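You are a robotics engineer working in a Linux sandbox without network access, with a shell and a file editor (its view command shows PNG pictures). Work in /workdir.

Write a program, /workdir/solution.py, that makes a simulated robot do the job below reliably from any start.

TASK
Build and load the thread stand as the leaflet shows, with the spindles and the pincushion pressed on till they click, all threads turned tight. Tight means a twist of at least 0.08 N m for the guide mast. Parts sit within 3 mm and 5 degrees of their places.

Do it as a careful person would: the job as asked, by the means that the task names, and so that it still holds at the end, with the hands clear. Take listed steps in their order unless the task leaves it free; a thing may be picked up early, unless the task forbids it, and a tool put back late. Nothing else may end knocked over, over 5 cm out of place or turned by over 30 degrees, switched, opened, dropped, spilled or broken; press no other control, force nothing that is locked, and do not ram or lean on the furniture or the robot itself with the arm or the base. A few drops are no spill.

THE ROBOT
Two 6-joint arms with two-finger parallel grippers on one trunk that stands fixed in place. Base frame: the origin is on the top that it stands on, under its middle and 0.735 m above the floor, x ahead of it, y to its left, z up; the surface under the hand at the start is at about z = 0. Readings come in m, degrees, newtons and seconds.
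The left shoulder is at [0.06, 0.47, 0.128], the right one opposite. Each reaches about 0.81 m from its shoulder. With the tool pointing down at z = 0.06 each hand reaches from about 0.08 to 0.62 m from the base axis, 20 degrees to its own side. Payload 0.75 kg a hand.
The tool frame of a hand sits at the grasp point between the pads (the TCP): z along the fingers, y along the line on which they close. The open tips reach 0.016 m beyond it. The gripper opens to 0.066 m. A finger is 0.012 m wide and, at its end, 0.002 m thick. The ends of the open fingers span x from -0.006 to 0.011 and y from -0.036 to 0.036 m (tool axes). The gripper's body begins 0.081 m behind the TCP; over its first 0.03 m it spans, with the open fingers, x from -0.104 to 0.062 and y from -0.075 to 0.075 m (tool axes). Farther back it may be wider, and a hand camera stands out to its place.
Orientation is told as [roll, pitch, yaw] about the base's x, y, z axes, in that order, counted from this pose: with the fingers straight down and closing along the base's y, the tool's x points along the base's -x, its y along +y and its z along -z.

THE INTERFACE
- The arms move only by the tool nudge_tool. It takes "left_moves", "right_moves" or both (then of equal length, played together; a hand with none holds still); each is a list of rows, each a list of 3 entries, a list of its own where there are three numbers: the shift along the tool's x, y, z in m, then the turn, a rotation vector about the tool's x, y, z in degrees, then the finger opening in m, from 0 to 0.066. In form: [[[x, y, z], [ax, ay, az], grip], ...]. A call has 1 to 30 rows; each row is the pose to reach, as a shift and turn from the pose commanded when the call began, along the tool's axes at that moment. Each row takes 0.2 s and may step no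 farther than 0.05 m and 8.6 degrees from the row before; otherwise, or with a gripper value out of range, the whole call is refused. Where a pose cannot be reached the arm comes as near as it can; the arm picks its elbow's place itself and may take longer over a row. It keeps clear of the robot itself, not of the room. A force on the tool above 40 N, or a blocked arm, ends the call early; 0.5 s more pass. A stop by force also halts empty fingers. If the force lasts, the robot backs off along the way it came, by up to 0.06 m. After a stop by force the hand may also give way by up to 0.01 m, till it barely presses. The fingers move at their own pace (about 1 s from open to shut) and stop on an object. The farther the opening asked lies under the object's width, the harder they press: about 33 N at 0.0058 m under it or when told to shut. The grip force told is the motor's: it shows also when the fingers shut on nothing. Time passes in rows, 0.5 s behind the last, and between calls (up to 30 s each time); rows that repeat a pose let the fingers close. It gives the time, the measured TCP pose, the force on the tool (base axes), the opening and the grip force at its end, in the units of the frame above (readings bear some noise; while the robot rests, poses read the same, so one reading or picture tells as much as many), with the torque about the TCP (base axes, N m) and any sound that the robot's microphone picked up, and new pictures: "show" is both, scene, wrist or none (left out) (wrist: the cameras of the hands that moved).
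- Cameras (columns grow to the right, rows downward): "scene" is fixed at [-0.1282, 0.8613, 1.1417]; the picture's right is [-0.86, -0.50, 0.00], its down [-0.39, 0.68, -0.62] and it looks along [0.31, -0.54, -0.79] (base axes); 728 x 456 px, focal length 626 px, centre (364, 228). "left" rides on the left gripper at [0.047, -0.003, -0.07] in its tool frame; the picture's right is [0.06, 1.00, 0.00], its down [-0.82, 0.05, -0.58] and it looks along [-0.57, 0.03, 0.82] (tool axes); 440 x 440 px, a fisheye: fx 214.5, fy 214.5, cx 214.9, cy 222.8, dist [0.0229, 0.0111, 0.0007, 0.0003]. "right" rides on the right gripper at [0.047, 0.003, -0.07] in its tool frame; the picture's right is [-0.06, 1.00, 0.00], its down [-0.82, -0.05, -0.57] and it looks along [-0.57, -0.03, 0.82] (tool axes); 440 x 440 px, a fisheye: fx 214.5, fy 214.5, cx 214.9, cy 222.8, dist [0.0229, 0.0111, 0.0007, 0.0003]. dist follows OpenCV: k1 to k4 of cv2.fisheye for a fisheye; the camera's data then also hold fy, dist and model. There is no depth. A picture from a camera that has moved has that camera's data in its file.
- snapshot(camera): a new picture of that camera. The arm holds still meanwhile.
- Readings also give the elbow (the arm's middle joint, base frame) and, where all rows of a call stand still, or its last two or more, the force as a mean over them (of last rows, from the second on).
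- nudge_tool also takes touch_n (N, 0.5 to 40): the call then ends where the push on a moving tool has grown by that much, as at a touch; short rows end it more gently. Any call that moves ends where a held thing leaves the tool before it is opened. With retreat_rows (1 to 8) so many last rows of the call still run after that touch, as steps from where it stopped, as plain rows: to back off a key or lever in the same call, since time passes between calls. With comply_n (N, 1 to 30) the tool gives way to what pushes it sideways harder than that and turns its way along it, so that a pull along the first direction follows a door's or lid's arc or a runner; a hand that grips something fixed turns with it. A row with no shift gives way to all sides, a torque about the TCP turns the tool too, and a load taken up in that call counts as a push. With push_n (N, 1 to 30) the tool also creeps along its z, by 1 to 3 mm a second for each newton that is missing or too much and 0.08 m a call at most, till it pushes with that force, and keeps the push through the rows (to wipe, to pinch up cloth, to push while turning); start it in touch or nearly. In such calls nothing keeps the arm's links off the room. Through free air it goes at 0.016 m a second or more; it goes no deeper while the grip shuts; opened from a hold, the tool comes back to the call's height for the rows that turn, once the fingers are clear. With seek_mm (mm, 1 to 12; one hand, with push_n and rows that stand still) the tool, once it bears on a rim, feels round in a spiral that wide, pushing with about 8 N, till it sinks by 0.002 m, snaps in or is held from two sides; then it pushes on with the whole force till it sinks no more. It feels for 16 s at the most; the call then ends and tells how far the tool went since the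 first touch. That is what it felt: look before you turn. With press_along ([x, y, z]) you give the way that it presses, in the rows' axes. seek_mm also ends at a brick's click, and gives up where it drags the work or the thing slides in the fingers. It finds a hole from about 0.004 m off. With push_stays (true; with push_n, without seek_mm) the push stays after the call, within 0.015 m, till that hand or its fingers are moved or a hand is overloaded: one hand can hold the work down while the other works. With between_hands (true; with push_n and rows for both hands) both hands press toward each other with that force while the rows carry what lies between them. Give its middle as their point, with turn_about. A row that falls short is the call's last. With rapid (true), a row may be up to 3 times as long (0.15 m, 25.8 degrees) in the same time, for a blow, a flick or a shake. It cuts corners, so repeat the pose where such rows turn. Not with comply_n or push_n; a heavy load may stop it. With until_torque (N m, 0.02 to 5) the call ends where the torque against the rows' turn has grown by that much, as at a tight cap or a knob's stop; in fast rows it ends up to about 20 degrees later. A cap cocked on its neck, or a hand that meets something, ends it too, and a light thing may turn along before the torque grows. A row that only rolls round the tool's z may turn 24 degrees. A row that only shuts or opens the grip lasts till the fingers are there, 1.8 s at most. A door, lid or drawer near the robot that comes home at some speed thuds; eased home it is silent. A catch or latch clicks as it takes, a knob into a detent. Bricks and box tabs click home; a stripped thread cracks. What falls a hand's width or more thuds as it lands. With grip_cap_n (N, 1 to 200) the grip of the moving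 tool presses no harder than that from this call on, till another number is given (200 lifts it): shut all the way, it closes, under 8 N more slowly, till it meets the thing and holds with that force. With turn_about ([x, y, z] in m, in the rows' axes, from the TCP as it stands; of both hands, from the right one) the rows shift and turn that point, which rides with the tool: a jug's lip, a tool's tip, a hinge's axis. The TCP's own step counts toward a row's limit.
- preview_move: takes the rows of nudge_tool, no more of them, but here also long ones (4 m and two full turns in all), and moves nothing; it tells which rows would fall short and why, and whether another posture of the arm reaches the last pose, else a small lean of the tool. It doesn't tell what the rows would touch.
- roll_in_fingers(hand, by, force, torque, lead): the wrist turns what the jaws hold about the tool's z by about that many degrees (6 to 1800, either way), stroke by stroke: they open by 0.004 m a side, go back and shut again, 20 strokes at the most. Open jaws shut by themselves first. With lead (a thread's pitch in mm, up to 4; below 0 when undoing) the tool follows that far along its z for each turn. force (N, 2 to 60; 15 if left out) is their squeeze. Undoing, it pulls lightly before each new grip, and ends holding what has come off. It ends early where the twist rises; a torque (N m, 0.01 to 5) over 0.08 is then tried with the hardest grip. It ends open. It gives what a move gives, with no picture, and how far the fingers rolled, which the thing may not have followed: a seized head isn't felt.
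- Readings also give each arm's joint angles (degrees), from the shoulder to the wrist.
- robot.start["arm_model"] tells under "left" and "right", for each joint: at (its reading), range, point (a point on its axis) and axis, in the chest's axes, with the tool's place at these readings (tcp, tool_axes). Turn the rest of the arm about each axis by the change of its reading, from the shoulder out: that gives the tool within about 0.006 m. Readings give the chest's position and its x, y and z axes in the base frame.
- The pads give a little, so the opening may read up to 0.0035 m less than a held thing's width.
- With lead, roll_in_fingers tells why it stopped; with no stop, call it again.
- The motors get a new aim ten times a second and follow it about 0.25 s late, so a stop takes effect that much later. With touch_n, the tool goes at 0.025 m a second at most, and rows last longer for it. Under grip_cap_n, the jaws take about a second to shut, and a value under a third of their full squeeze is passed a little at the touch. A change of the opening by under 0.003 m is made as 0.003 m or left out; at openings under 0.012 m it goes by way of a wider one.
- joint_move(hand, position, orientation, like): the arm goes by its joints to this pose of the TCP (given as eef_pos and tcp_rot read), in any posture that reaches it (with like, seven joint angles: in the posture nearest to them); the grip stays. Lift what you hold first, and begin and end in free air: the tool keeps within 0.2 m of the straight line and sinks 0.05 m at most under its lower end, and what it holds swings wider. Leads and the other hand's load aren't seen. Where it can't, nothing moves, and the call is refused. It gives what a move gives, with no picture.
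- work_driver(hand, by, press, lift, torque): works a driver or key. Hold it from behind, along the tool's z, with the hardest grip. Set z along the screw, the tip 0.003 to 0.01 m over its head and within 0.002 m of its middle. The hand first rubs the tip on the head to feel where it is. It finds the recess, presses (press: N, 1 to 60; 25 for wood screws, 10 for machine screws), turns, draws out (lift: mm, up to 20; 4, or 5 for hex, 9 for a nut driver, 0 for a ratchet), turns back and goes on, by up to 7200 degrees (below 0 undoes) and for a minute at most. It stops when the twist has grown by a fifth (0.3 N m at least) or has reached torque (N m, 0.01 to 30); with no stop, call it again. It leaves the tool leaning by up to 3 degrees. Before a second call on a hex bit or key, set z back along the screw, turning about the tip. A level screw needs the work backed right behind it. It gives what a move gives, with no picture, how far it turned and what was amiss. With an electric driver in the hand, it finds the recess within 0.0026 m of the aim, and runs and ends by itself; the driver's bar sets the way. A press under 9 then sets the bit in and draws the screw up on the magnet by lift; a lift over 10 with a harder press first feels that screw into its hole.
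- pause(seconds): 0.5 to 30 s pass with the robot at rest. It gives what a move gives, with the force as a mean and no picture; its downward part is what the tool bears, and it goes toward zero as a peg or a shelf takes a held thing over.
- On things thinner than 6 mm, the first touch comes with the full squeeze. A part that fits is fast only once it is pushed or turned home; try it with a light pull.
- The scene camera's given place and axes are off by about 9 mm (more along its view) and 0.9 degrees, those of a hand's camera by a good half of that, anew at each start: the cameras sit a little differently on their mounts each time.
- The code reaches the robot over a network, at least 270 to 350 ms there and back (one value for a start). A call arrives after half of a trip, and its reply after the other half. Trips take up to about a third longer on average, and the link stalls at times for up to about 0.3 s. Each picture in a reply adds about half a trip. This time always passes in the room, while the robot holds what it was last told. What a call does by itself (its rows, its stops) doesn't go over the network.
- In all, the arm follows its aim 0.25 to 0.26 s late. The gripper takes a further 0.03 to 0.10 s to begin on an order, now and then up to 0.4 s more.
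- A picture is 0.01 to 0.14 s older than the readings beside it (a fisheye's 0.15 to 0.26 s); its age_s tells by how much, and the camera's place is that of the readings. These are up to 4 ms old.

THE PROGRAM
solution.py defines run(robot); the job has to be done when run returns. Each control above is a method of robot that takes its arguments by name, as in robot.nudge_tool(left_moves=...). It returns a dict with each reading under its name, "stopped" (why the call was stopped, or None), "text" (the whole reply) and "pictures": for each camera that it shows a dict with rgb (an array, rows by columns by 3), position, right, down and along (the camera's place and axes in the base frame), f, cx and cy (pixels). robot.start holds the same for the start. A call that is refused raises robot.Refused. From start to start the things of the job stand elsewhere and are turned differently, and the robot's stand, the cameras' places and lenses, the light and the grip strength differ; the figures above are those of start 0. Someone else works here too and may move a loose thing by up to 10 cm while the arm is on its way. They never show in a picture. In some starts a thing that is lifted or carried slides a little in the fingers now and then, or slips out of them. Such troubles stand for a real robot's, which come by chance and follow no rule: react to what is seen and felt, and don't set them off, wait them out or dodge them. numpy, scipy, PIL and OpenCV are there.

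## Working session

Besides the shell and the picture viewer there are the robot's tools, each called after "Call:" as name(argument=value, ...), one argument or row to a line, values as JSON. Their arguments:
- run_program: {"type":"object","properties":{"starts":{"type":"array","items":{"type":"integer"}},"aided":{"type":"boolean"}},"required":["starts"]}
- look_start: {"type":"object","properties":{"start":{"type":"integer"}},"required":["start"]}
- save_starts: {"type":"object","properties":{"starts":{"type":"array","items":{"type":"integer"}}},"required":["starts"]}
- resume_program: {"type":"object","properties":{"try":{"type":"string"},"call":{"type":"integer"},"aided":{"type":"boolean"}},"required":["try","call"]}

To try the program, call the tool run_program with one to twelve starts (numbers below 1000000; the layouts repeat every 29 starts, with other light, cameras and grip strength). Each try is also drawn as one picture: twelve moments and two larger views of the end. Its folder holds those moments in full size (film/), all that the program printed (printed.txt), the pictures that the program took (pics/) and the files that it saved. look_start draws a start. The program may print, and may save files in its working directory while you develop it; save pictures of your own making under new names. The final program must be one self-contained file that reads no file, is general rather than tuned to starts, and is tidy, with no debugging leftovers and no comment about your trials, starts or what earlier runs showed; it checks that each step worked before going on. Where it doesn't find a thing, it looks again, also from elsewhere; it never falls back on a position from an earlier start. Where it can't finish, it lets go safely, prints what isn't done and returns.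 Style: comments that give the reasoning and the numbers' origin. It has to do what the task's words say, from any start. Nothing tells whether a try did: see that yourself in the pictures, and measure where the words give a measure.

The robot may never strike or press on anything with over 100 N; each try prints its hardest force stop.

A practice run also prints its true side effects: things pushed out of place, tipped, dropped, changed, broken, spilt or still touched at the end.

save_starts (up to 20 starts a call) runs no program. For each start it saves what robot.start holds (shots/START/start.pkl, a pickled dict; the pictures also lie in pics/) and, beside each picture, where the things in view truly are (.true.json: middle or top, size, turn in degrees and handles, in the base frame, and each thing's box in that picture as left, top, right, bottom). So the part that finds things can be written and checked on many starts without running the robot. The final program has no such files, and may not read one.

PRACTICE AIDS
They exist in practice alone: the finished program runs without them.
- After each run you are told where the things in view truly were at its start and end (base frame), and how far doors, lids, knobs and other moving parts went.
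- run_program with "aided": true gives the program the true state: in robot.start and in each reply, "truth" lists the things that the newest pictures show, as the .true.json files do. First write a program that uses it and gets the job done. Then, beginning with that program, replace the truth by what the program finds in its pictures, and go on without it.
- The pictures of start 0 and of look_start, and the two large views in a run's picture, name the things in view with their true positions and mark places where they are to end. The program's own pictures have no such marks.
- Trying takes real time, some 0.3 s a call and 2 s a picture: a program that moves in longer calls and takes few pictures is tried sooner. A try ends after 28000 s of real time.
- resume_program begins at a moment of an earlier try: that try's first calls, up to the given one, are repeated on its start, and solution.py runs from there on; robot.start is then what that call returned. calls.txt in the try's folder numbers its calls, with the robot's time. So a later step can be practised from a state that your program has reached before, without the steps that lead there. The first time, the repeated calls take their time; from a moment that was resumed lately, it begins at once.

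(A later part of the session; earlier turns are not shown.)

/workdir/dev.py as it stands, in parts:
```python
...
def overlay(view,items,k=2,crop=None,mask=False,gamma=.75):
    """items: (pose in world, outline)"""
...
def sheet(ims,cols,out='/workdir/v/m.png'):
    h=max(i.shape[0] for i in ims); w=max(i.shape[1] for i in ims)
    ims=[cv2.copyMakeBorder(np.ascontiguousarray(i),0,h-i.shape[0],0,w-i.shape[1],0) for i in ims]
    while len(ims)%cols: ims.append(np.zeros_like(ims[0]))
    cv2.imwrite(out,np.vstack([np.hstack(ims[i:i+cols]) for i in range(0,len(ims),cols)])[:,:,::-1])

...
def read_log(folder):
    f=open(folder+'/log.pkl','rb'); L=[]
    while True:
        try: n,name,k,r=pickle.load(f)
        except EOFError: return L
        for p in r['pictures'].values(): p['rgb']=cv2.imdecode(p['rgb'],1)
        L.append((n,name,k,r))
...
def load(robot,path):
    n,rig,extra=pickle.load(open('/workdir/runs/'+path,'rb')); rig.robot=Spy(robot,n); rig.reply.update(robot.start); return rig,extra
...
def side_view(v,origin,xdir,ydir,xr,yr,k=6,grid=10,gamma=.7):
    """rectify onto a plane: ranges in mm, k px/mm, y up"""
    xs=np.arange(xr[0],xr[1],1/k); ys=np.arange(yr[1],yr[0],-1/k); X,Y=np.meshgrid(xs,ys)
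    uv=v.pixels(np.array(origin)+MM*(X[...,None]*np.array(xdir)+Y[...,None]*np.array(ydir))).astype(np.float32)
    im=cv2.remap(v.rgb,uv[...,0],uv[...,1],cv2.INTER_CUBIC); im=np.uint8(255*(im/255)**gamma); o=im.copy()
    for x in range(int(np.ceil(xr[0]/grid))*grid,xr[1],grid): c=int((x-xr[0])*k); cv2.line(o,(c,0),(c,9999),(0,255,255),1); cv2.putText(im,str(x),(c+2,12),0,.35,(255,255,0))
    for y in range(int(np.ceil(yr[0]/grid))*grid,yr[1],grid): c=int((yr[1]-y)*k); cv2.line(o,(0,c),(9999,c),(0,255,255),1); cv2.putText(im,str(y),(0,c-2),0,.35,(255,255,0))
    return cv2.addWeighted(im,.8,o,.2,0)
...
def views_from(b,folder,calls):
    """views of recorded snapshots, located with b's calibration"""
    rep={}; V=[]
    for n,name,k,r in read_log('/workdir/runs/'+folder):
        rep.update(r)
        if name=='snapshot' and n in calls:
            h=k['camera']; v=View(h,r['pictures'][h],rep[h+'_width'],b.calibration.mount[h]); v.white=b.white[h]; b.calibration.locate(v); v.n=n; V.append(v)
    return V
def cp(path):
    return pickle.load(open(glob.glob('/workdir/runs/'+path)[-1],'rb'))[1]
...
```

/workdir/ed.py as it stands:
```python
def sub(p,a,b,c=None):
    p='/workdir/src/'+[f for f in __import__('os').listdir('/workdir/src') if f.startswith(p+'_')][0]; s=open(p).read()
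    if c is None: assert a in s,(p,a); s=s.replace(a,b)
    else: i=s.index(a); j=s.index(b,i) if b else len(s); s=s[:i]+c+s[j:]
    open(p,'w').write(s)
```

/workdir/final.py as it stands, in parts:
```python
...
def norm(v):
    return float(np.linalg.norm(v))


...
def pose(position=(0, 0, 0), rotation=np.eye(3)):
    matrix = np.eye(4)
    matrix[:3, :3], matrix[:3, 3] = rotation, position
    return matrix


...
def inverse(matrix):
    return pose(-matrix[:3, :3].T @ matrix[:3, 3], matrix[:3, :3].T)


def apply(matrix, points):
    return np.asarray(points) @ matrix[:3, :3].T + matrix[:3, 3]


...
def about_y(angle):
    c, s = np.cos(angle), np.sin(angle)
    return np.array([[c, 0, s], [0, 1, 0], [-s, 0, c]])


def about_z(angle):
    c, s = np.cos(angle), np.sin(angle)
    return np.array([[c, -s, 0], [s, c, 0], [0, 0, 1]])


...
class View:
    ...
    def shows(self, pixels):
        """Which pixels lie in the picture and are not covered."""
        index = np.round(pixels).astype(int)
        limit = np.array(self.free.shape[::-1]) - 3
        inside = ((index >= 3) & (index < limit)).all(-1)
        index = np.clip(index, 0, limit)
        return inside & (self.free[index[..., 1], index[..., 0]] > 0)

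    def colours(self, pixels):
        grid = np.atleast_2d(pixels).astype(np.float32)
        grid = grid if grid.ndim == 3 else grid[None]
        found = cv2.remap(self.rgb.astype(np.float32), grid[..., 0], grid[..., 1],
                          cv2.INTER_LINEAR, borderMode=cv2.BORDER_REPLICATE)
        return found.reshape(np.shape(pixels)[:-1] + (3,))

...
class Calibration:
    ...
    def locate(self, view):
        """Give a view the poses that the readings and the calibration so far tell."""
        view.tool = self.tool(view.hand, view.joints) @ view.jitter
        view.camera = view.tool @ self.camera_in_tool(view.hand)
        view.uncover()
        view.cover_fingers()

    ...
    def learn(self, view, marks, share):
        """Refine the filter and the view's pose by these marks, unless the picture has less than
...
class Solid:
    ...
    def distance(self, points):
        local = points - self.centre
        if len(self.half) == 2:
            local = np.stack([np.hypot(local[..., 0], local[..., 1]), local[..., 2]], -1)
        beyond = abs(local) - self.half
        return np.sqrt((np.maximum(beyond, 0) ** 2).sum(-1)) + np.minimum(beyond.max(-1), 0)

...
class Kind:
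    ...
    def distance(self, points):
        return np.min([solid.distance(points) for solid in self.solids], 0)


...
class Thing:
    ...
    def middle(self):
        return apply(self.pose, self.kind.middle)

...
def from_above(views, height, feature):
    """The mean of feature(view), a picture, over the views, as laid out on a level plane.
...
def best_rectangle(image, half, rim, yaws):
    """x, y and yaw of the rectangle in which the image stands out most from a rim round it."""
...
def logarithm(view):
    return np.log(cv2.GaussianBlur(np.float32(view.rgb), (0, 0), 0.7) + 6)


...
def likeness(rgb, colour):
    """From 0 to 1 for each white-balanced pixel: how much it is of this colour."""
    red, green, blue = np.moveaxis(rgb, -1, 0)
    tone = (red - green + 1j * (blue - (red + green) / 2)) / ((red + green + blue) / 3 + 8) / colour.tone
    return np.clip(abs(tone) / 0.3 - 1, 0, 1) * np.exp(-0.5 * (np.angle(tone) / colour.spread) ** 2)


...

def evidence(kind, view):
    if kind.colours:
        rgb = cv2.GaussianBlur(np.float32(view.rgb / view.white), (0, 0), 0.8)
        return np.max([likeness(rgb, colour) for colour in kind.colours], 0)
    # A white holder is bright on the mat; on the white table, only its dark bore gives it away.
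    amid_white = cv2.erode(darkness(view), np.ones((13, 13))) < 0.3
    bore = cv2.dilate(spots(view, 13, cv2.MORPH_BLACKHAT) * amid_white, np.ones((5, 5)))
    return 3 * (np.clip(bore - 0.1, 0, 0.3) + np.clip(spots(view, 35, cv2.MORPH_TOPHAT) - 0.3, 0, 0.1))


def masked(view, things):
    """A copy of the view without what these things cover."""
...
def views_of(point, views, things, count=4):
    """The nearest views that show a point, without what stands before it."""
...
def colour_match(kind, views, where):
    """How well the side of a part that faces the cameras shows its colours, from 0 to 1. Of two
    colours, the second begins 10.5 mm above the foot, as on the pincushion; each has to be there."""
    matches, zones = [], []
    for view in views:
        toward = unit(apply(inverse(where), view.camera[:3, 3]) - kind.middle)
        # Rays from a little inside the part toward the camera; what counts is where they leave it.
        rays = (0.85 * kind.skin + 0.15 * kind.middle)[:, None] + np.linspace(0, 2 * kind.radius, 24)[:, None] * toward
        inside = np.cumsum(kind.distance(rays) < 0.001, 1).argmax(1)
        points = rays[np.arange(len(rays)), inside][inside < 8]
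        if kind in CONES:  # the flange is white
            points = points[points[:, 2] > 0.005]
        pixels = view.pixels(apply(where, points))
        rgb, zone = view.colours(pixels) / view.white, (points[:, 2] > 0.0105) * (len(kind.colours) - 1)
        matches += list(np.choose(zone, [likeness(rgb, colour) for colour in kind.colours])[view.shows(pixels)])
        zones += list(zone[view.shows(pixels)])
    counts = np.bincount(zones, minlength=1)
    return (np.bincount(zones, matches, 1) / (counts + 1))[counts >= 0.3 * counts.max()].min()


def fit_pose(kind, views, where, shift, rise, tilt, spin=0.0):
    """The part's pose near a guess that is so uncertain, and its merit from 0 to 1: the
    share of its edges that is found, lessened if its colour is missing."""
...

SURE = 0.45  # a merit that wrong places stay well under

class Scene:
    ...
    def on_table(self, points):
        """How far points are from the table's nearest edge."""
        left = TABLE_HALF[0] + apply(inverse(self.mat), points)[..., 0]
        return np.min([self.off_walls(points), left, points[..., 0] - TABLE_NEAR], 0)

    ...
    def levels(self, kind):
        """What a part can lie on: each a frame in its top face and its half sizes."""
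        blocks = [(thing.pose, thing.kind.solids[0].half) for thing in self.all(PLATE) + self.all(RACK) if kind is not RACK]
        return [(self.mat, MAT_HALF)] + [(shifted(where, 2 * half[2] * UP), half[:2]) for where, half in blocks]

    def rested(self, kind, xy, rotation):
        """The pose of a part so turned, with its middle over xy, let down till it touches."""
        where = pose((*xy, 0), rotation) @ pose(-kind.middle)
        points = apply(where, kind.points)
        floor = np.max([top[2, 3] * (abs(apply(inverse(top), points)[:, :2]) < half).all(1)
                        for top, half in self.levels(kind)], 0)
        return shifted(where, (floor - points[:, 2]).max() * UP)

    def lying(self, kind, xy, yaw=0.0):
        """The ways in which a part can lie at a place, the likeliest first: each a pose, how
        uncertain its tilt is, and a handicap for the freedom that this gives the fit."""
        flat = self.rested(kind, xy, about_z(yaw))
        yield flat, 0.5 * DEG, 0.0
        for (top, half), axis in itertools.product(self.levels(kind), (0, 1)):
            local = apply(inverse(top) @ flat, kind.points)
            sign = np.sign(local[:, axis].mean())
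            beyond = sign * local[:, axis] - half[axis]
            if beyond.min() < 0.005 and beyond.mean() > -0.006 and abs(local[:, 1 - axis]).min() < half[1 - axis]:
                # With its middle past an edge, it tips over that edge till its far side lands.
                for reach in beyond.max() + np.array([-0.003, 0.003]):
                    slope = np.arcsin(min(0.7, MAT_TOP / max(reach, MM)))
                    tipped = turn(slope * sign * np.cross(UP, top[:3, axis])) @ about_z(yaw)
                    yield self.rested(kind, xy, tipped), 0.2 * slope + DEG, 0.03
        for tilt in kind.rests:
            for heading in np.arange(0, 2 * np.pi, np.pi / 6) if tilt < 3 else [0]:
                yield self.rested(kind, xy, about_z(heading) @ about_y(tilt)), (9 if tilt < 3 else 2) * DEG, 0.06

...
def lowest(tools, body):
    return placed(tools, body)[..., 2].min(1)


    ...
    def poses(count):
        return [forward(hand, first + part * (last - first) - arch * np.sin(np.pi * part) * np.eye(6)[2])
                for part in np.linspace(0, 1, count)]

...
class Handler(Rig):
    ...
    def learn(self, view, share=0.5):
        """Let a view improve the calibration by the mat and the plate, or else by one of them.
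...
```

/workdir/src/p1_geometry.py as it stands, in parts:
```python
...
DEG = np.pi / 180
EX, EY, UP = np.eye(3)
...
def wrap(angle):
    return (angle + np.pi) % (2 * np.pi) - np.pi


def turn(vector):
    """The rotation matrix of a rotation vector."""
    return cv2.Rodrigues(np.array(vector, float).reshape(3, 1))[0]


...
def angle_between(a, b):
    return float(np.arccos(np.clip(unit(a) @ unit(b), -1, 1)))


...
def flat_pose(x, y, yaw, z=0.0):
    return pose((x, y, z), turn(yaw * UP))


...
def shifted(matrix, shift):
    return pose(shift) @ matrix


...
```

```bash
cd /workdir && python3 - <<'E'
from ed import sub
sub('p6','''        if kind in CONES:  # the flange is white
            points = points[points[:, 2] > 0.005]
        pixels = view.pixels(apply(where, points))
        rgb, zone = view.colours(pixels) / view.white, (points[:, 2] > 0.0105) * (len(kind.colours) - 1)
        matches += list(np.choose(zone, [likeness(rgb, colour) for colour in kind.colours])[view.shows(pixels)])
        zones += list(zone[view.shows(pixels)])
    counts = np.bincount(zones, minlength=1)
''','''        pixels = view.pixels(apply(where, points))
        counted = view.shows(pixels) & ((kind not in CONES) | (points[:, 2] > 0.005))  # a cone's flange is white
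        if counted.any():
            rgb, zone = view.colours(pixels[counted]) / view.white, (points[counted, 2] > 0.0105) * (len(kind.colours) - 1)
            matches += list(np.choose(zone, [likeness(rgb, colour) for colour in kind.colours]))
            zones += list(zone)
    if not zones:
        return 0.0
    counts = np.bincount(zones)
''')
sub('p6','np.bincount(zones, matches, 1)','np.bincount(zones, matches)')
E
cat > t110.py <<'E'
from dev import *
import dev
# rods' truth after the drops, and views
for s in (0,1,3,4,7,8,10,13,16):
    run=f'036_start{s}'; L=read_log('/workdir/runs/'+run)
    T=[t for t in L[-1][3].get('truth',[])] if isinstance(L[-1][3].get('truth'),list) else L[-1][3].get('truth')
    if s==0: print(str(T)[:300])
    th=T['things'] if isinstance(T,dict) else T
    print(s,[(t['name'][-4:],np.int32(np.array(t['centre'])*1e3).tolist(),t['yaw'],t['tilt']) for t in th if 'spindle' in t['name'] or 'mast' in t['name']])
    print('   snaps',[n for n,name,k,r in L if name=='snapshot' and n>56])
E
python3 t110.py
```

```text
[{'name': 'thread stand base', 'centre': [0.399, -0.003, 0.024], 'size': [0.26, 0.13, 0.03], 'yaw': -179.0, 'tilt': 0, 'foot_top_z': [0.009, 0.039]}, {'name': 'cone holder', 'centre': [0.347, 0.147, 0.024], 'size': [0.036, 0.036, 0.03], 'yaw': -18.0, 'tilt': 0, 'foot_top_z': [0.009, 0.039]}, {'name'
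0 [('ndle', [419, 260, 54], 105.0, 0), ('ndle', [530, 357, 54], 120.0, 0), ('ndle', [468, 287, 58], 90.0, 0), ('mast', [96, 271, 7], -61.0, 90), ('mast', [468, 242, 88], 90.0, 0)]
   snaps [57, 62, 66, 69, 71, 73, 83, 85, 90, 92, 94, 96, 98, 106, 108, 113, 116, 118, 120, 123, 125, 127, 130, 133, 135, 137, 140, 144, 146, 148, 149]
1 [('ndle', [468, 378, 58], 89.0, 4), ('ndle', [643, 358, 4], -33.0, 90), ('ndle', [469, 285, 58], 90.0, 0), ('mast', [574, 381, 7], -14.0, 90), ('mast', [469, 240, 88], 90.0, 0)]
   snaps [57, 59, 65, 68, 71, 74, 76, 86, 88, 94, 96, 99, 102, 104, 108, 111, 113, 115, 118, 121, 123, 125, 128, 132, 134, 136, 137]
3 [('ndle', [340, 109, 27], -108.0, 90), ('ndle', [295, 128, 13], 158.0, 90), ('ndle', [469, 285, 58], 90.0, 0), ('mast', [595, 317, 11], -37.0, 94), ('mast', [470, 240, 88], 90.0, 0)]
   snaps [61, 63, 66, 68, 70, 80, 82, 88, 90, 92, 94, 96, 106, 108, 113, 115, 118, 122, 125, 127, 129, 132, 135, 137, 139, 142, 146, 150, 152, 153]
4 [('ndle', [371, 108, 32], -112.0, 96), ('ndle', [349, 121, 27], -14.0, 90), ('ndle', [469, 286, 58], 90.0, 0), ('mast', [414, 364, 84], 92.0, 0), ('mast', [469, 241, 88], 90.0, 0)]
   snaps [57, 62, 64, 66, 69, 71, 81, 84, 89, 91, 93, 96, 98, 109, 111, 116, 118, 120, 123, 126, 128, 130, 133, 136, 138, 140, 143, 147, 149, 151, 152]
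7 [('ndle', [323, 344, 13], 89.0, 90), ('ndle', [310, 212, 13], -21.0, 90), ('ndle', [473, 234, 58], 90.0, 0), ('mast', [330, 101, 30], 75.0, 90), ('mast', [473, 189, 88], 90.0, 0)]
   snaps [57, 62, 65, 68, 71, 73, 83, 85, 90, 92, 95, 97, 99, 108, 110, 115, 117, 119, 121, 123, 125, 127, 130, 133, 135, 137, 140, 144, 146, 148, 149]
8 [('ndle', [434, 335, 13], 180.0, 90), ('ndle', [421, 430, 4], -48.0, 90), ('ndle', [469, 186, 58], 90.0, 0), ('mast', [349, 298, 16], -25.0, 90), ('mast', [470, 141, 88], 90.0, 0)]
   snaps [60, 63, 65, 67, 69, 78, 80, 86, 89, 91, 93, 95, 104, 106, 111, 113, 116, 119, 122, 124, 126, 129, 133, 135, 137, 140, 143, 145, 147, 148]
10 [('ndle', [354, 329, 13], 9.0, 90), ('ndle', [388, 156, 27], 154.0, 90), ('ndle', [469, 285, 58], 91.0, 0), ('mast', [471, 508, 75], 108.0, 0), ('mast', [469, 240, 88], 91.0, 0)]
   snaps [59, 61, 64, 66, 68, 80, 82, 87, 90, 92, 94, 96, 108, 110, 115, 117, 119, 122, 125, 127, 129, 132, 135, 137, 139, 142, 146, 148, 150, 151]
13 [('ndle', [253, -29, 13], 8.0, 90), ('ndle', [394, 292, 13], 150.0, 90), ('ndle', [466, 301, 58], 91.0, 0), ('mast', [344, 38, 30], 70.0, 90), ('mast', [466, 256, 88], 91.0, 0)]
   snaps [58, 63, 66, 68, 70, 72, 80, 82, 88, 90, 93, 96, 98, 109, 111, 116, 119, 121, 124, 127, 129, 131, 134, 137, 139, 141, 144, 148, 152, 154, 155]
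16 [('ndle', [522, 341, 13], 163.0, 90), ('ndle', [588, 377, 9], 95.0, 96), ('ndle', [469, 286, 58], 90.0, 0), ('mast', [402, 508, 12], 117.0, 86), ('mast', [470, 241, 88], 90.0, 0)]
   snaps [61, 65, 68, 70, 72, 79, 81, 86, 88, 90, 92, 94, 102, 104, 110, 113, 115, 118, 121, 123, 125, 128, 131, 133, 135, 138, 142, 144, 146, 147]
```

```bash
cd /workdir && cat > rods.py <<'E'
from dev import *
import re as _re
RUNS=(0,1,3,4,7,8,10,13,16)
def dataset(s):
    f=f'/workdir/v/rods_{s}.pkl'
    if not os.path.exists(f):
        run=f'036_start{s}'; L=read_log('/workdir/runs/'+run); b=cp(run+'/cp_looked*')
        last=max(int(x) for x in _re.findall(r'dropped \w+ (\d+)',open(f'/workdir/runs/{run}/printed.txt').read()))
        if s==1: last=104
        V=views_from(b,run,[n for n,name,k,r in L if name=='snapshot' and n>last and k['camera']!='scene'])
        for v in V: b.learn(v)
        for v in V: b.calibration.locate(v)
        T=[(MAST if 'mast' in t['name'] else SPINDLE,np.array(t['centre']),t['yaw'],t['tilt']) for t in L[-1][3]['truth'] if ('spindle' in t['name'] or 'mast' in t['name']) and not(abs(t['centre'][0]-.469)<.006 and round(t['centre'][2],3) in(.058,.088))]
        pickle.dump((b,V,T),open(f,'wb'))
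    b,V,T=pickle.load(open(f,'rb')); b.note=lambda *a:None
    return b,V,T
E
cat > t111.py <<'E'
from rods import *
ims=[]
for s in map(int,sys.argv[1:]):
    b,V,T=dataset(s)
    for kind,c,yaw,tilt in T:
        vs=sorted([v for v in V if v.shows(v.pixels(c))],key=lambda v:norm(v.camera[:3,3]-c))[:2]
        for v in vs:
            im=overlay(v,[],k=1.5,crop=(*v.pixels(c),70)); im=np.ascontiguousarray(im); cv2.putText(im,'%d:%d %s y%d t%d'%(s,v.n,kind.name[:2],yaw,tilt),(3,14),0,.45,(255,255,0),1); ims.append(im)
sheet(ims,6)
E
python3 t111.py 0 1 3 4 7
```

```text
(no output)
```

View /workdir/v/m.png

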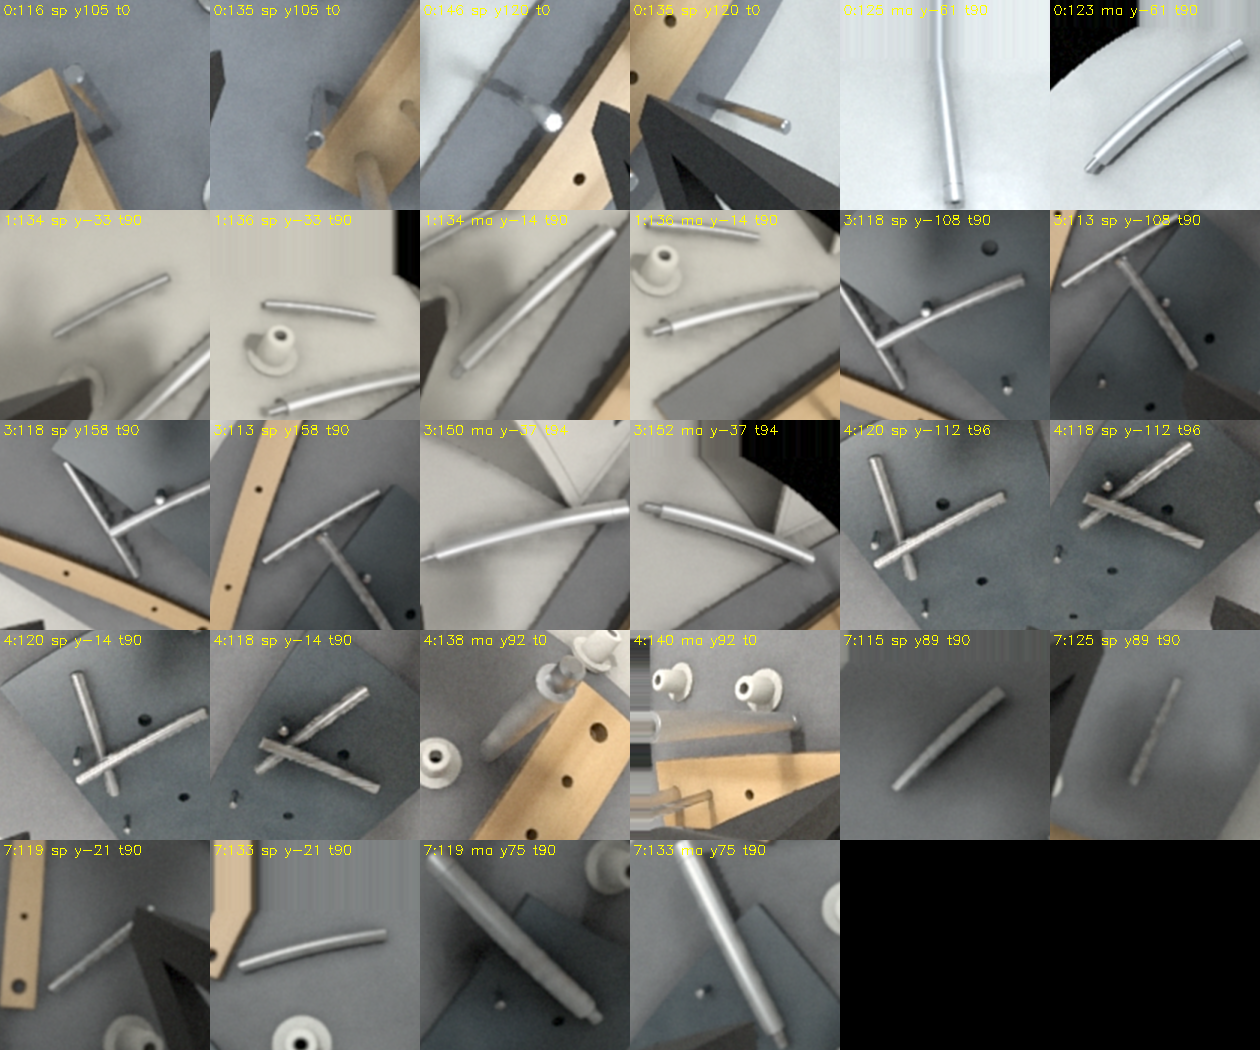

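```bash
cd /workdir && cat > t112.py <<'E'
from rods import *
ims=[]
for s in map(int,sys.argv[1:]):
    b,V,T=dataset(s)
    for kind,c,yaw,tilt in T:
        if tilt<50: continue
        vs=sorted([v for v in V if v.shows(v.pixels(c))],key=lambda v:norm(v.camera[:3,3]-c))[:1]
        for v in vs:
            best=None
            for dy in (0,90):
                d=about_z((yaw+dy)*DEG)[:,0]
                M=pose(c,about_z((yaw+dy)*DEG)@about_y(tilt*DEG))@pose(-kind.middle)
                w,m=fit_pose(kind,[v],M,.002,.001,2*DEG)
                if best is None or m>best[0]: best=(m,dy,w)
            m,dy,w=best; L=kind.middle[2]*1e3
            k=3 if kind is MAST else 4.8
            im=side_view(v,apply(w,kind.middle),w[:3,2],np.cross(UP,w[:3,2]),(int(-L-8),int(L+8)),(-int(42/k),int(42/k)),k=k,grid=1000)
            im=np.ascontiguousarray(im); cv2.putText(im,'%d:%d y%d+%d t%d m%.2f'%(s,v.n,yaw,dy,tilt,m),(3,78),0,.45,(255,255,0),1); ims.append(im)
sheet(ims,2)
E
python3 t112.py 0 1 3 4 7 8 10 13 16
```

```text
(no output)
```

View /workdir/v/m.png

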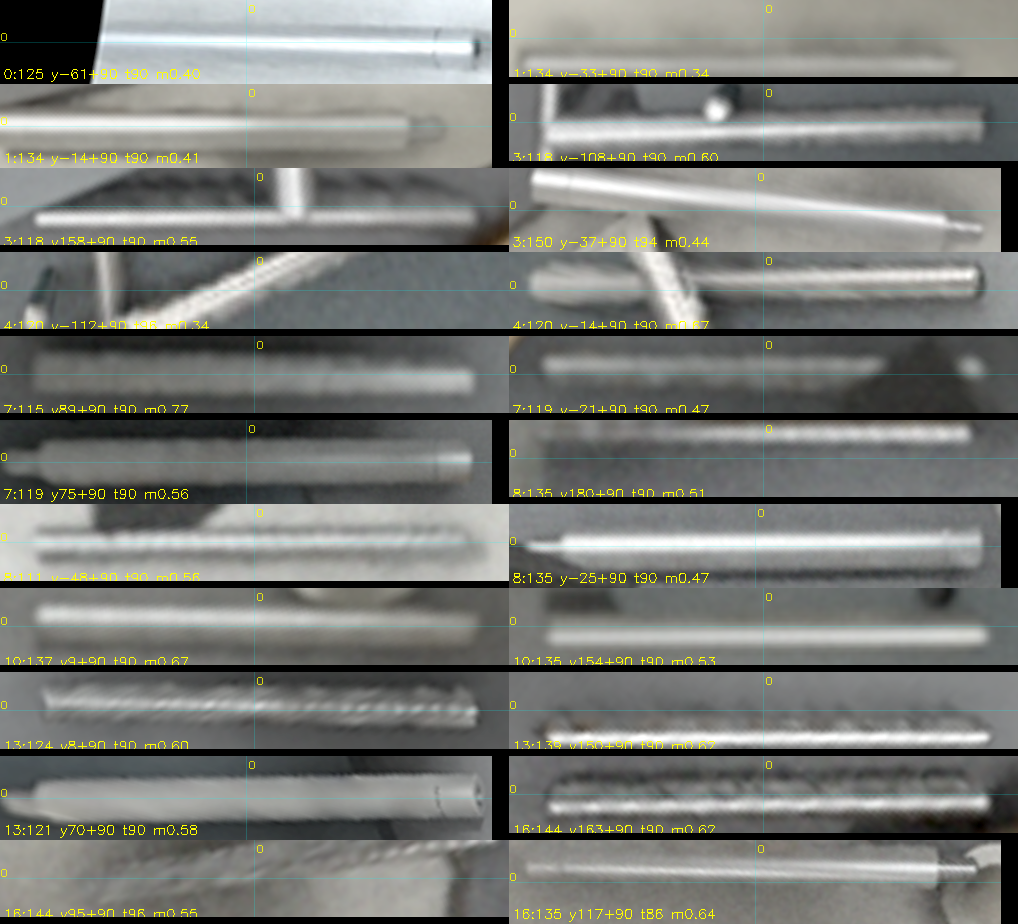

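```bash
cd /workdir && cat > t113.py <<'E'
from rods import *
def floor(scene,kind,points):
    return np.max([top[2, 3] * (abs(apply(inverse(top), points)[..., :2]) < half).all(-1) for top, half in scene.levels(kind)], 0)
def ridges(view,size=17):
    return np.clip(cv2.morphologyEx(logarithm(view).min(2), cv2.MORPH_TOPHAT, cv2.getStructuringElement(cv2.MORPH_ELLIPSE,(size,size)))-0.05,0,0.2)/0.2
ims=[]
for s in map(int,sys.argv[1:]):
    b,V,T=dataset(s); sc=b.scene
    known=[t for t in sc.things if t.kind not in (PLATE,POST,FOOT)]
    P=np.dstack([TABLE,np.zeros(TABLE.shape[:2])]); H=floor(sc,SPINDLE,P)+0.005
    votes,w=from_above([masked(v,known) for v in V],H,ridges)
    votes*=w/(w+.3)
    im=np.uint8(255*np.clip(votes,0,1))[:,:,None].repeat(3,2)
    for kind,c,yaw,tilt in T:
        i,j=np.int32((c[:2]-TABLE[0,0])/CELL); cv2.circle(im,(int(j),int(i)),3,(255,0,0) if tilt>50 else (0,255,0),1)
    ims.append(im[::-1,::-1][:, :330])
sheet(ims,4)
E
python3 t113.py 0 1 3 4 7 8 10 13 16
```

```text
(no output)
```

View /workdir/v/m.png

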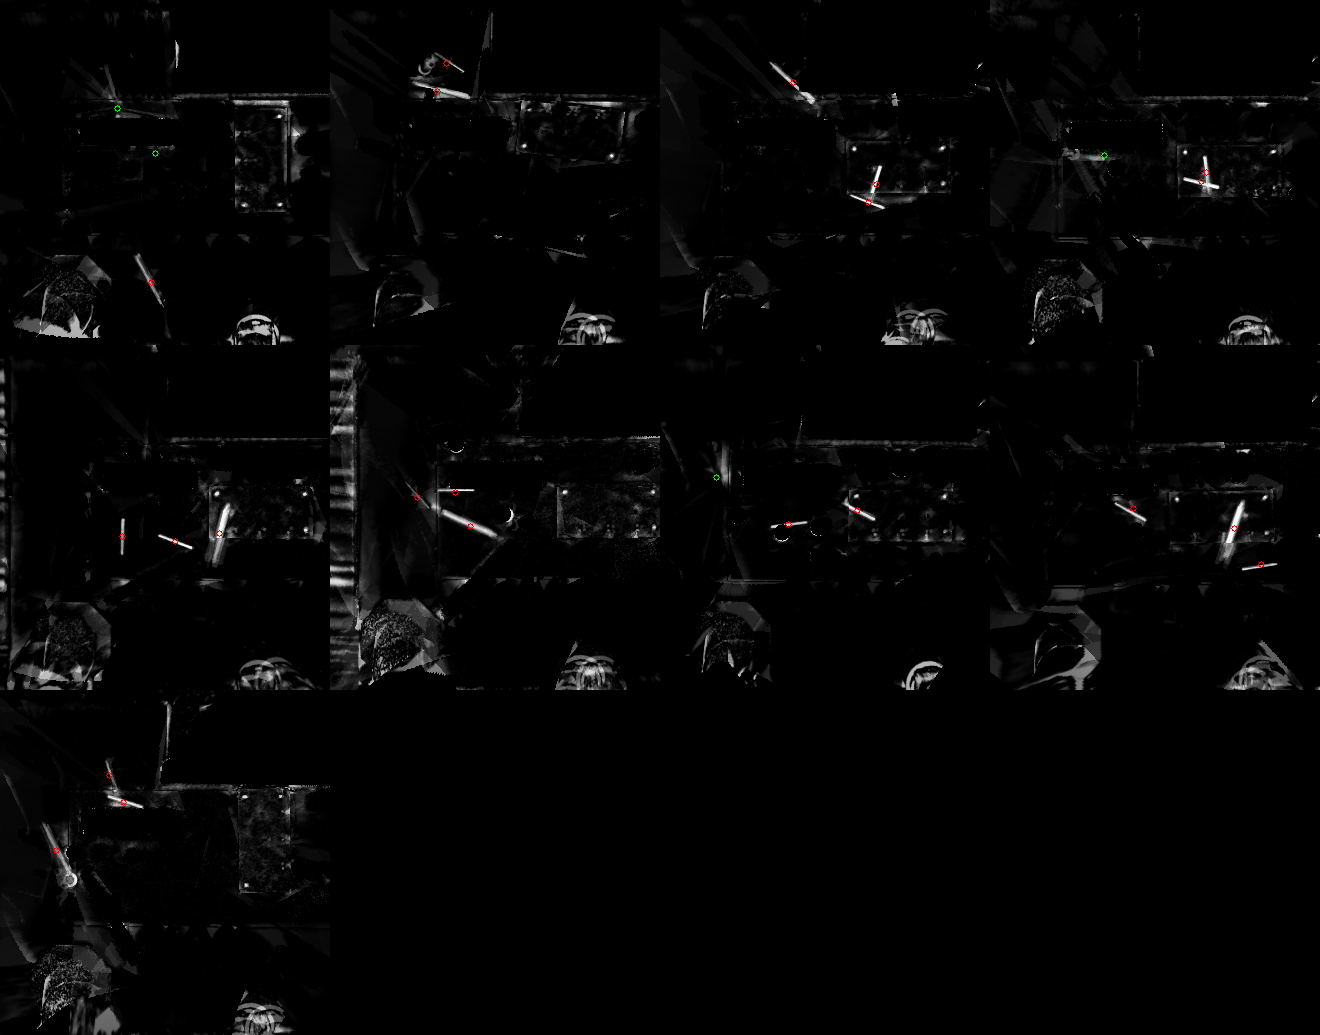

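```bash
cd /workdir && sed -n 22,75p src/p1_geometry.py && python3 - <<'E'
from ed import sub
sub('p6','''def evidence(kind, view):
''','''def ridges(view):
    """From 0 to 1: how much a pixel is on a narrow bright streak, as the sheen along a lying rod is."""
    disc = cv2.getStructuringElement(cv2.MORPH_ELLIPSE, (17, 17))
    return np.clip(5 * cv2.morphologyEx(logarithm(view).min(2), cv2.MORPH_TOPHAT, disc) - 0.25, 0, 1)


def streak_merits(kind, views, poses):
    """For each pose of a lying rod: how much of its axis is on a streak, less how much is on one
    beside it and beyond its ends."""
    length, along = 2 * kind.middle[2], np.linspace(0.02, 0.98, 20)[:, None] * 2 * kind.middle
    zones = [np.vstack([along + side * aside * EY for side in (1, -1)]) for aside in (0.25 * kind.radius, kind.radius + 0.004)]
    zones.append(np.array([z * UP for beyond in (0.004, 0.008, 0.012) for z in (-beyond, length + beyond)]))
    totals, weights = np.zeros((2, 3, len(poses)))
    for view in views:
        picture, weight = ridges(view), (0.2 / norm(view.camera[:3, 3] - apply(poses[0], kind.middle))) ** 2
        for index, zone in enumerate(zones):
            pixels = np.float32(view.pixels(zone @ poses[:, :3, :3].transpose(0, 2, 1) + poses[:, None, :3, 3]))
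            totals[index] += weight * (view.shows(pixels) * cv2.remap(picture, pixels, None, cv2.INTER_LINEAR)).mean(1)
            weights[index] += weight * view.shows(pixels).mean(1)
    return [1, -0.7, -0.4] @ (totals / (weights + 0.05))


def evidence(kind, view):
''')
sub('p6','''    def rested(self, kind, xy, rotation):''','''    def lying(self''','''    def floor(self, kind, points):
        """The height of the topmost of these under points."""
        return np.max([top[2, 3] * (abs(apply(inverse(top), points)[..., :2]) < half).all(-1)
                       for top, half in self.levels(kind)], 0)

    def rested(self, kind, xy, rotation):
        """The pose of a part so turned, with its middle over xy, let down till it touches."""
        where = pose((*xy, 0), rotation) @ pose(-kind.middle)
        points = apply(where, kind.points)
        return shifted(where, (self.floor(kind, points) - points[:, 2]).max() * UP)

    def laid(self, kind, xy, heading):
        """The pose of a lying rod. Across an edge, it slopes so that its middle is lowest."""
        along, slopes = kind.middle[2] * np.linspace(-1, 1, 31), np.linspace(-0.4, 0.4, 81)
        floor = self.floor(kind, apply(flat_pose(*xy, heading), along[:, None] * EX))
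        heights = (floor - slopes[:, None] * along).max(1) + kind.radius
        rotation = about_z(heading) @ about_y(np.arctan2(1, slopes[heights.argmin()]))
        return pose((*xy, heights.min()), rotation) @ pose(-kind.middle)

    def follow_streak(self, kind, views, xy, heading):
        """The (merit, pose) of a rod that lies about so. Its edges mirror the ground, so its sheen has to do."""
        for step in (0.003, 0.001):
            trials = [self.laid(kind, xy + about_z(heading)[:2, :2] @ [1.5 * along, aside], heading + 12 * turned)
                      for along, aside, turned in step * np.mgrid[-3:4, -3:4, -3:4].reshape(3, -1).T]
            merits = streak_merits(kind, views, np.array(trials))
            where = trials[merits.argmax()]
            xy, heading = apply(where, kind.middle)[:2], np.arctan2(where[1, 2], where[0, 2])
        return merits.max(), where

''')
E
cat > t114.py <<'E'
from rods import *
def cands(sc,kind,V,n=3):
    known=[t for t in sc.things if t.kind not in (PLATE,POST,FOOT)]
    P=np.dstack([TABLE,np.full(TABLE.shape[:2],.02)])
    votes,w=from_above([masked(v,known) for v in V],sc.floor(kind,P)+kind.radius,ridges)
    votes*=w/(w+.3)*(sc.on_table(P)>.01)*np.all([t.distance(P)>0 for t in sc.things if t.kind in (POST,FOOT)],0)
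    for i in range(n):
        *xy,yaw=best_rectangle(votes,np.r_[kind.middle[2],kind.radius],0.008,DEG*np.arange(0,180,4))
        vs=views_of(np.r_[xy,.02],V,known)
        m,wh=sc.follow_streak(kind,vs,np.array(xy),yaw)
        votes[kind.distance(apply(inverse(sc.laid(kind,xy,yaw)),P)*[0,1,1])<.01]=0
        yield m,wh,vs
for s in map(int,sys.argv[1:]):
    b,V,T=dataset(s); sc=b.scene
    print(s,[(k.name[:2],np.int32(c*1e3).tolist(),y,t) for k,c,y,t in T])
    for kind in RODS:
        t0=time.time()
        for m,wh,vs in cands(sc,kind,V,4):
            c=apply(wh,kind.middle); near=min(T,key=lambda t:norm(t[1]-c)); d=wh[:3,:3].T@(c-near[1])*1e3
            txt=''
            if norm(d)<40:
                txt='%s up %.1f lat %.1f along %.1f yaw %.1f tilt %.0f'%(near[0].name,-d[0],d[1],d[2],wrap(2*(np.arctan2(wh[1,2],wh[0,2])-(near[2]+90)*DEG))/2/DEG,angle_between(wh[:3,2],UP)/DEG)
                if kind is MAST and near[0] is MAST:
                    for w2 in (wh,pose(c,about_z(np.pi))@pose(-c)@wh if 0 else wh@pose(2*kind.middle,turn(np.pi*EX))):
                        txt+=' | %d: %.2f'%(np.arctan2(w2[1,2],w2[0,2])/DEG,fit_pose(kind,vs,w2,.002,.001,1.5*DEG)[1])
            elif m<.3: continue
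            print('   ',kind.name[:2],np.int32(c*1e3),'%.2f'%m,txt)
print(time.time()-t0)
E
(python3 t114.py 0 1 3 4 7 > v/a.txt &  python3 t114.py 8 10 13 16 > v/b.txt; wait); cat v/a.txt v/b.txt
```

```text
class Trouble(Exception):
    """A step did not work; the text says what was seen or felt."""


def unit(v):
    return np.asarray(v, float) / (np.linalg.norm(v, axis=-1, keepdims=True) + 1e-12)


def norm(v):
    return float(np.linalg.norm(v))


def wrap(angle):
    return (angle + np.pi) % (2 * np.pi) - np.pi


def turn(vector):
    """The rotation matrix of a rotation vector."""
    return cv2.Rodrigues(np.array(vector, float).reshape(3, 1))[0]


def turn_vector(rotation):
    return Rotation.from_matrix(rotation).as_rotvec()


def turn_onto(a, b):
    """The shortest rotation that takes direction a to direction b."""
    axis = np.cross(a, b)
    if norm(axis) < 1e-9:
        axis = 1e-12 * np.cross(a, EX if abs(a[0]) < 0.9 else EY)
    return turn(axis / norm(axis) * np.arctan2(norm(axis), np.dot(a, b)))


def angle_between(a, b):
    return float(np.arccos(np.clip(unit(a) @ unit(b), -1, 1)))


def pose(position=(0, 0, 0), rotation=np.eye(3)):
    matrix = np.eye(4)
    matrix[:3, :3], matrix[:3, 3] = rotation, position
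    return matrix


def flat_pose(x, y, yaw, z=0.0):
    return pose((x, y, z), turn(yaw * UP))


def yaw_of(matrix):
    return float(np.arctan2(matrix[1, 0], matrix[0, 0]))


def inverse(matrix):
    return pose(-matrix[:3, :3].T @ matrix[:3, 3], matrix[:3, :3].T)

0 [('sp', [419, 260, 54], 105.0, 0), ('sp', [530, 357, 54], 120.0, 0), ('ma', [96, 271, 7], -61.0, 90)]
    ma [546 -11  16] 0.33 
    ma [ 98 275   7] 0.57 mast up 0.0 lat 2.4 along 4.2 yaw -1.0 tilt 90 | 28: 0.63 | -152: 0.79
    sp [ 80 264   3] 0.33 mast up -3.2 lat -0.3 along -17.3 yaw -7.2 tilt 90
1 [('sp', [643, 358, 4], -33.0, 90), ('ma', [574, 381, 7], -14.0, 90)]
    ma [574 369   7] 0.67 mast up 0.0 lat -3.0 along -11.4 yaw 0.7 tilt 90 | 76: 0.59 | -103: 0.42
    sp [569 339   3] 0.66 
    sp [645 350   3] 0.49 spindle up -0.2 lat -6.4 along -4.7 yaw 0.4 tilt 90
3 [('sp', [340, 109, 27], -108.0, 90), ('sp', [295, 128, 13], 158.0, 90), ('ma', [595, 317, 11], -37.0, 94)]
    ma [593 320  12] 0.76 mast up 1.2 lat 3.2 along 1.6 yaw -6.4 tilt 93 | 46: 0.60 | -133: 0.44
    ma [323 116  30] 0.61 spindle up 3.0 lat -2.9 along 18.3 yaw 2.7 tilt 90
    ma [-51  66   7] 0.33 
    sp [344 110  26] 0.86 spindle up -0.2 lat -3.1 along -3.4 yaw -0.1 tilt 90
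    sp [296 130  12] 0.84 spindle up -0.2 lat -0.6 along 2.7 yaw 0.7 tilt 90
    sp [616 341   3] 0.59 mast up -7.2 lat -0.3 along 32.4 yaw -4.3 tilt 90
    sp [-46  61   3] 0.41 
4 [('sp', [371, 108, 32], -112.0, 96), ('sp', [349, 121, 27], -14.0, 90), ('ma', [414, 364, 84], 92.0, 0)]
    ma [339 105  30] 0.54 spindle up 3.0 lat 5.1 along -17.4 yaw 0.0 tilt 90
    ma [390 109  30] 0.54 spindle up -2.0 lat -0.2 along 19.1 yaw 28.2 tilt 90
    ma [ 255 -369   16] 0.33 
    sp [341 119  26] 0.83 spindle up -0.2 lat 6.5 along -3.5 yaw 0.0 tilt 90
    sp [365 106  26] 0.77 spindle up -5.2 lat -0.8 along -6.1 yaw 29.3 tilt 90
7 [('sp', [323, 344, 13], 89.0, 90), ('sp', [310, 212, 13], -21.0, 90), ('ma', [330, 101, 30], 75.0, 90)]
    ma [330  99  30] 0.91 mast up 0.0 lat 1.4 along -0.9 yaw 0.2 tilt 90 | 165: 0.60 | -14: 0.87
    ma [304 201  16] 0.59 spindle up 3.0 lat 0.6 along -11.9 yaw -1.0 tilt 90
    ma [352 341  16] 0.57 spindle up 3.0 lat -1.8 along 29.1 yaw -0.4 tilt 90
    sp [309 211  12] 0.88 spindle up -0.2 lat 0.3 along -0.4 yaw 0.4 tilt 90
    sp [322 342  12] 0.76 spindle up -0.2 lat -1.5 along -0.5 yaw -0.4 tilt 90
    sp [359  89  26] 0.52 mast up -3.2 lat 3.8 along -31.2 yaw 1.1 tilt 90
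3.3292477130889893
8 [('sp', [434, 335, 13], 180.0, 90), ('sp', [421, 430, 4], -48.0, 90), ('ma', [349, 298, 16], -25.0, 90)]
    ma [355 302  16] 0.83 mast up -0.0 lat -3.7 along 6.9 yaw 2.4 tilt 90 | 67: 0.59 | -112: 0.67
    ma [437 328  16] 0.33 spindle up 3.0 lat -3.9 along -7.0 yaw 0.6 tilt 90
    ma [ 259 -448   16] 0.31 
    sp [438 332  12] 0.81 spindle up -0.2 lat -4.5 along -2.6 yaw 0.6 tilt 90
    sp [361 323  12] 0.56 mast up -3.2 lat -0.4 along 28.2 yaw -1.0 tilt 90
    sp [338 257  12] 0.35 
10 [('sp', [354, 329, 13], 9.0, 90), ('sp', [388, 156, 27], 154.0, 90), ('ma', [471, 508, 75], 108.0, 0)]
    ma [382 147  30] 0.57 spindle up 3.0 lat 0.9 along -9.8 yaw -1.4 tilt 90
    ma [349 346  16] 0.47 spindle up 3.0 lat 2.2 along 18.0 yaw -0.2 tilt 90
    sp [385 151  26] 0.96 spindle up -0.2 lat -0.1 along -5.2 yaw -0.7 tilt 90
    sp [352 326  12] 0.86 spindle up -0.2 lat 2.0 along -2.3 yaw -1.6 tilt 90
13 [('sp', [253, -29, 13], 8.0, 90), ('sp', [394, 292, 13], 150.0, 90), ('ma', [344, 38, 30], 70.0, 90)]
    ma [337  41  30] 0.95 mast up -0.0 lat -1.4 along 7.4 yaw 1.2 tilt 90 | 161: 0.65 | -18: 0.76
    ma [388 305  16] 0.46 spindle up 3.0 lat 11.1 along 9.6 yaw 1.5 tilt 90
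    ma [248 -30  16] 0.43 spindle up 3.0 lat 4.7 along -0.8 yaw 2.1 tilt 90
    sp [246 -25  12] 0.84 spindle up -0.2 lat 5.8 along 4.8 yaw 0.6 tilt 90
    sp [384 297  12] 0.81 spindle up -0.2 lat 10.4 along 0.3 yaw 2.1 tilt 90
    sp [373  32  26] 0.49 mast up -3.2 lat -6.8 along -29.1 yaw -4.3 tilt 90
16 [('sp', [522, 341, 13], 163.0, 90), ('sp', [588, 377, 9], 95.0, 96), ('ma', [402, 508, 12], 117.0, 86)]
    ma [385 495  12] 0.56 mast up -0.7 lat -2.0 along -20.9 yaw 4.4 tilt 95 | 31: 0.40 | -148: 0.53
    ma [530 361  16] 0.36 spindle up 3.0 lat -1.7 along 22.0 yaw -1.6 tilt 90
    ma [720 229   7] 0.40 
    ma [ 562 -277    7] 0.51 
    sp [521 334  12] 0.71 spindle up -0.2 lat -1.5 along -6.2 yaw -0.3 tilt 90
    sp [719 227   3] 0.40 
    sp [363 482  11] 0.51 
    sp [584 371   8] 0.56 spindle up -0.7 lat -4.2 along -5.2 yaw 12.2 tilt 96
3.5233280658721924
```

```bash
cd /workdir && cat > t115.py <<'E'
from rods import *
ims=[]
for s in (0,4,10):
    b,V,T=dataset(s); sc=b.scene
    known=[t for t in sc.things if t.kind not in (PLATE,POST,FOOT)]
    for kind,c,yaw,tilt in T:
        if tilt>50: continue
        top=c+kind.middle
        vs=sorted([v for v in V if v.shows(v.pixels(top))],key=lambda v:norm(v.camera[:3,3]-c))[:6]
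        w,m=fit_pose(kind,views_of(c,V,known,3),sc.rested(kind,c[:2],np.eye(3)),.004,.0007,.5*DEG)
        print(s,kind.name,'%.2f'%m,(apply(w,kind.middle)-c)*1e3,[round(fit_pose(kind,views_of(c,[v],known,1),w,.001,.0007,.5*DEG)[1],2) for v in vs])
        print('   wrong places',[round(fit_pose(kind,views_of(c+d,V,known,3),sc.rested(kind,(c+d)[:2],np.eye(3)),.003,.0007,.5*DEG)[1],2) for d in np.array([(.02,0,0),(-.02,0,0),(0,.02,0),(0,-.02,0),(-.04,.04,0),(0,.06,0)])])
        for v in vs:
            im=overlay(v,[],k=1.5,crop=(*v.pixels(c+.5*kind.middle),70)); im=np.ascontiguousarray(im); cv2.putText(im,'%d:%d %s'%(s,v.n,kind.name[:2]),(3,14),0,.45,(255,255,0),1); ims.append(im)
sheet(ims,6)
E
python3 t115.py
```

```text
0 spindle 0.78 [ 2.79 -1.45 -0.65] [np.float64(0.72), np.float64(0.64), np.float64(0.74), np.float64(0.7), np.float64(0.6), np.float64(0.0)]
   wrong places [np.float64(0.34), np.float64(0.06), np.float64(0.29), np.float64(0.29), np.float64(0.19), np.float64(0.23)]
0 spindle 0.69 [-0.92 -2.11  0.49] [np.float64(0.61), np.float64(0.84), np.float64(0.77), np.float64(0.85), np.float64(0.78), np.float64(0.72)]
   wrong places [np.float64(0.42), np.float64(0.36), np.float64(0.16), np.float64(0.38), np.float64(0.06), np.float64(0.26)]
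4 mast 0.73 [-7.    1.36 -1.01] [np.float64(0.63), np.float64(0.78)]
   wrong places [np.float64(0.3), np.float64(0.34), np.float64(0.4), np.float64(0.36), np.float64(0.02), np.float64(0.25)]
10 mast 0.73 [-0.84 -4.15 -0.58] [np.float64(0.58), np.float64(0.76), np.float64(0.76), np.float64(0.8)]
   wrong places [np.float64(0.27), np.float64(0.29), np.float64(0.1), np.float64(0.31), np.float64(0.05), np.float64(0.07)]
```

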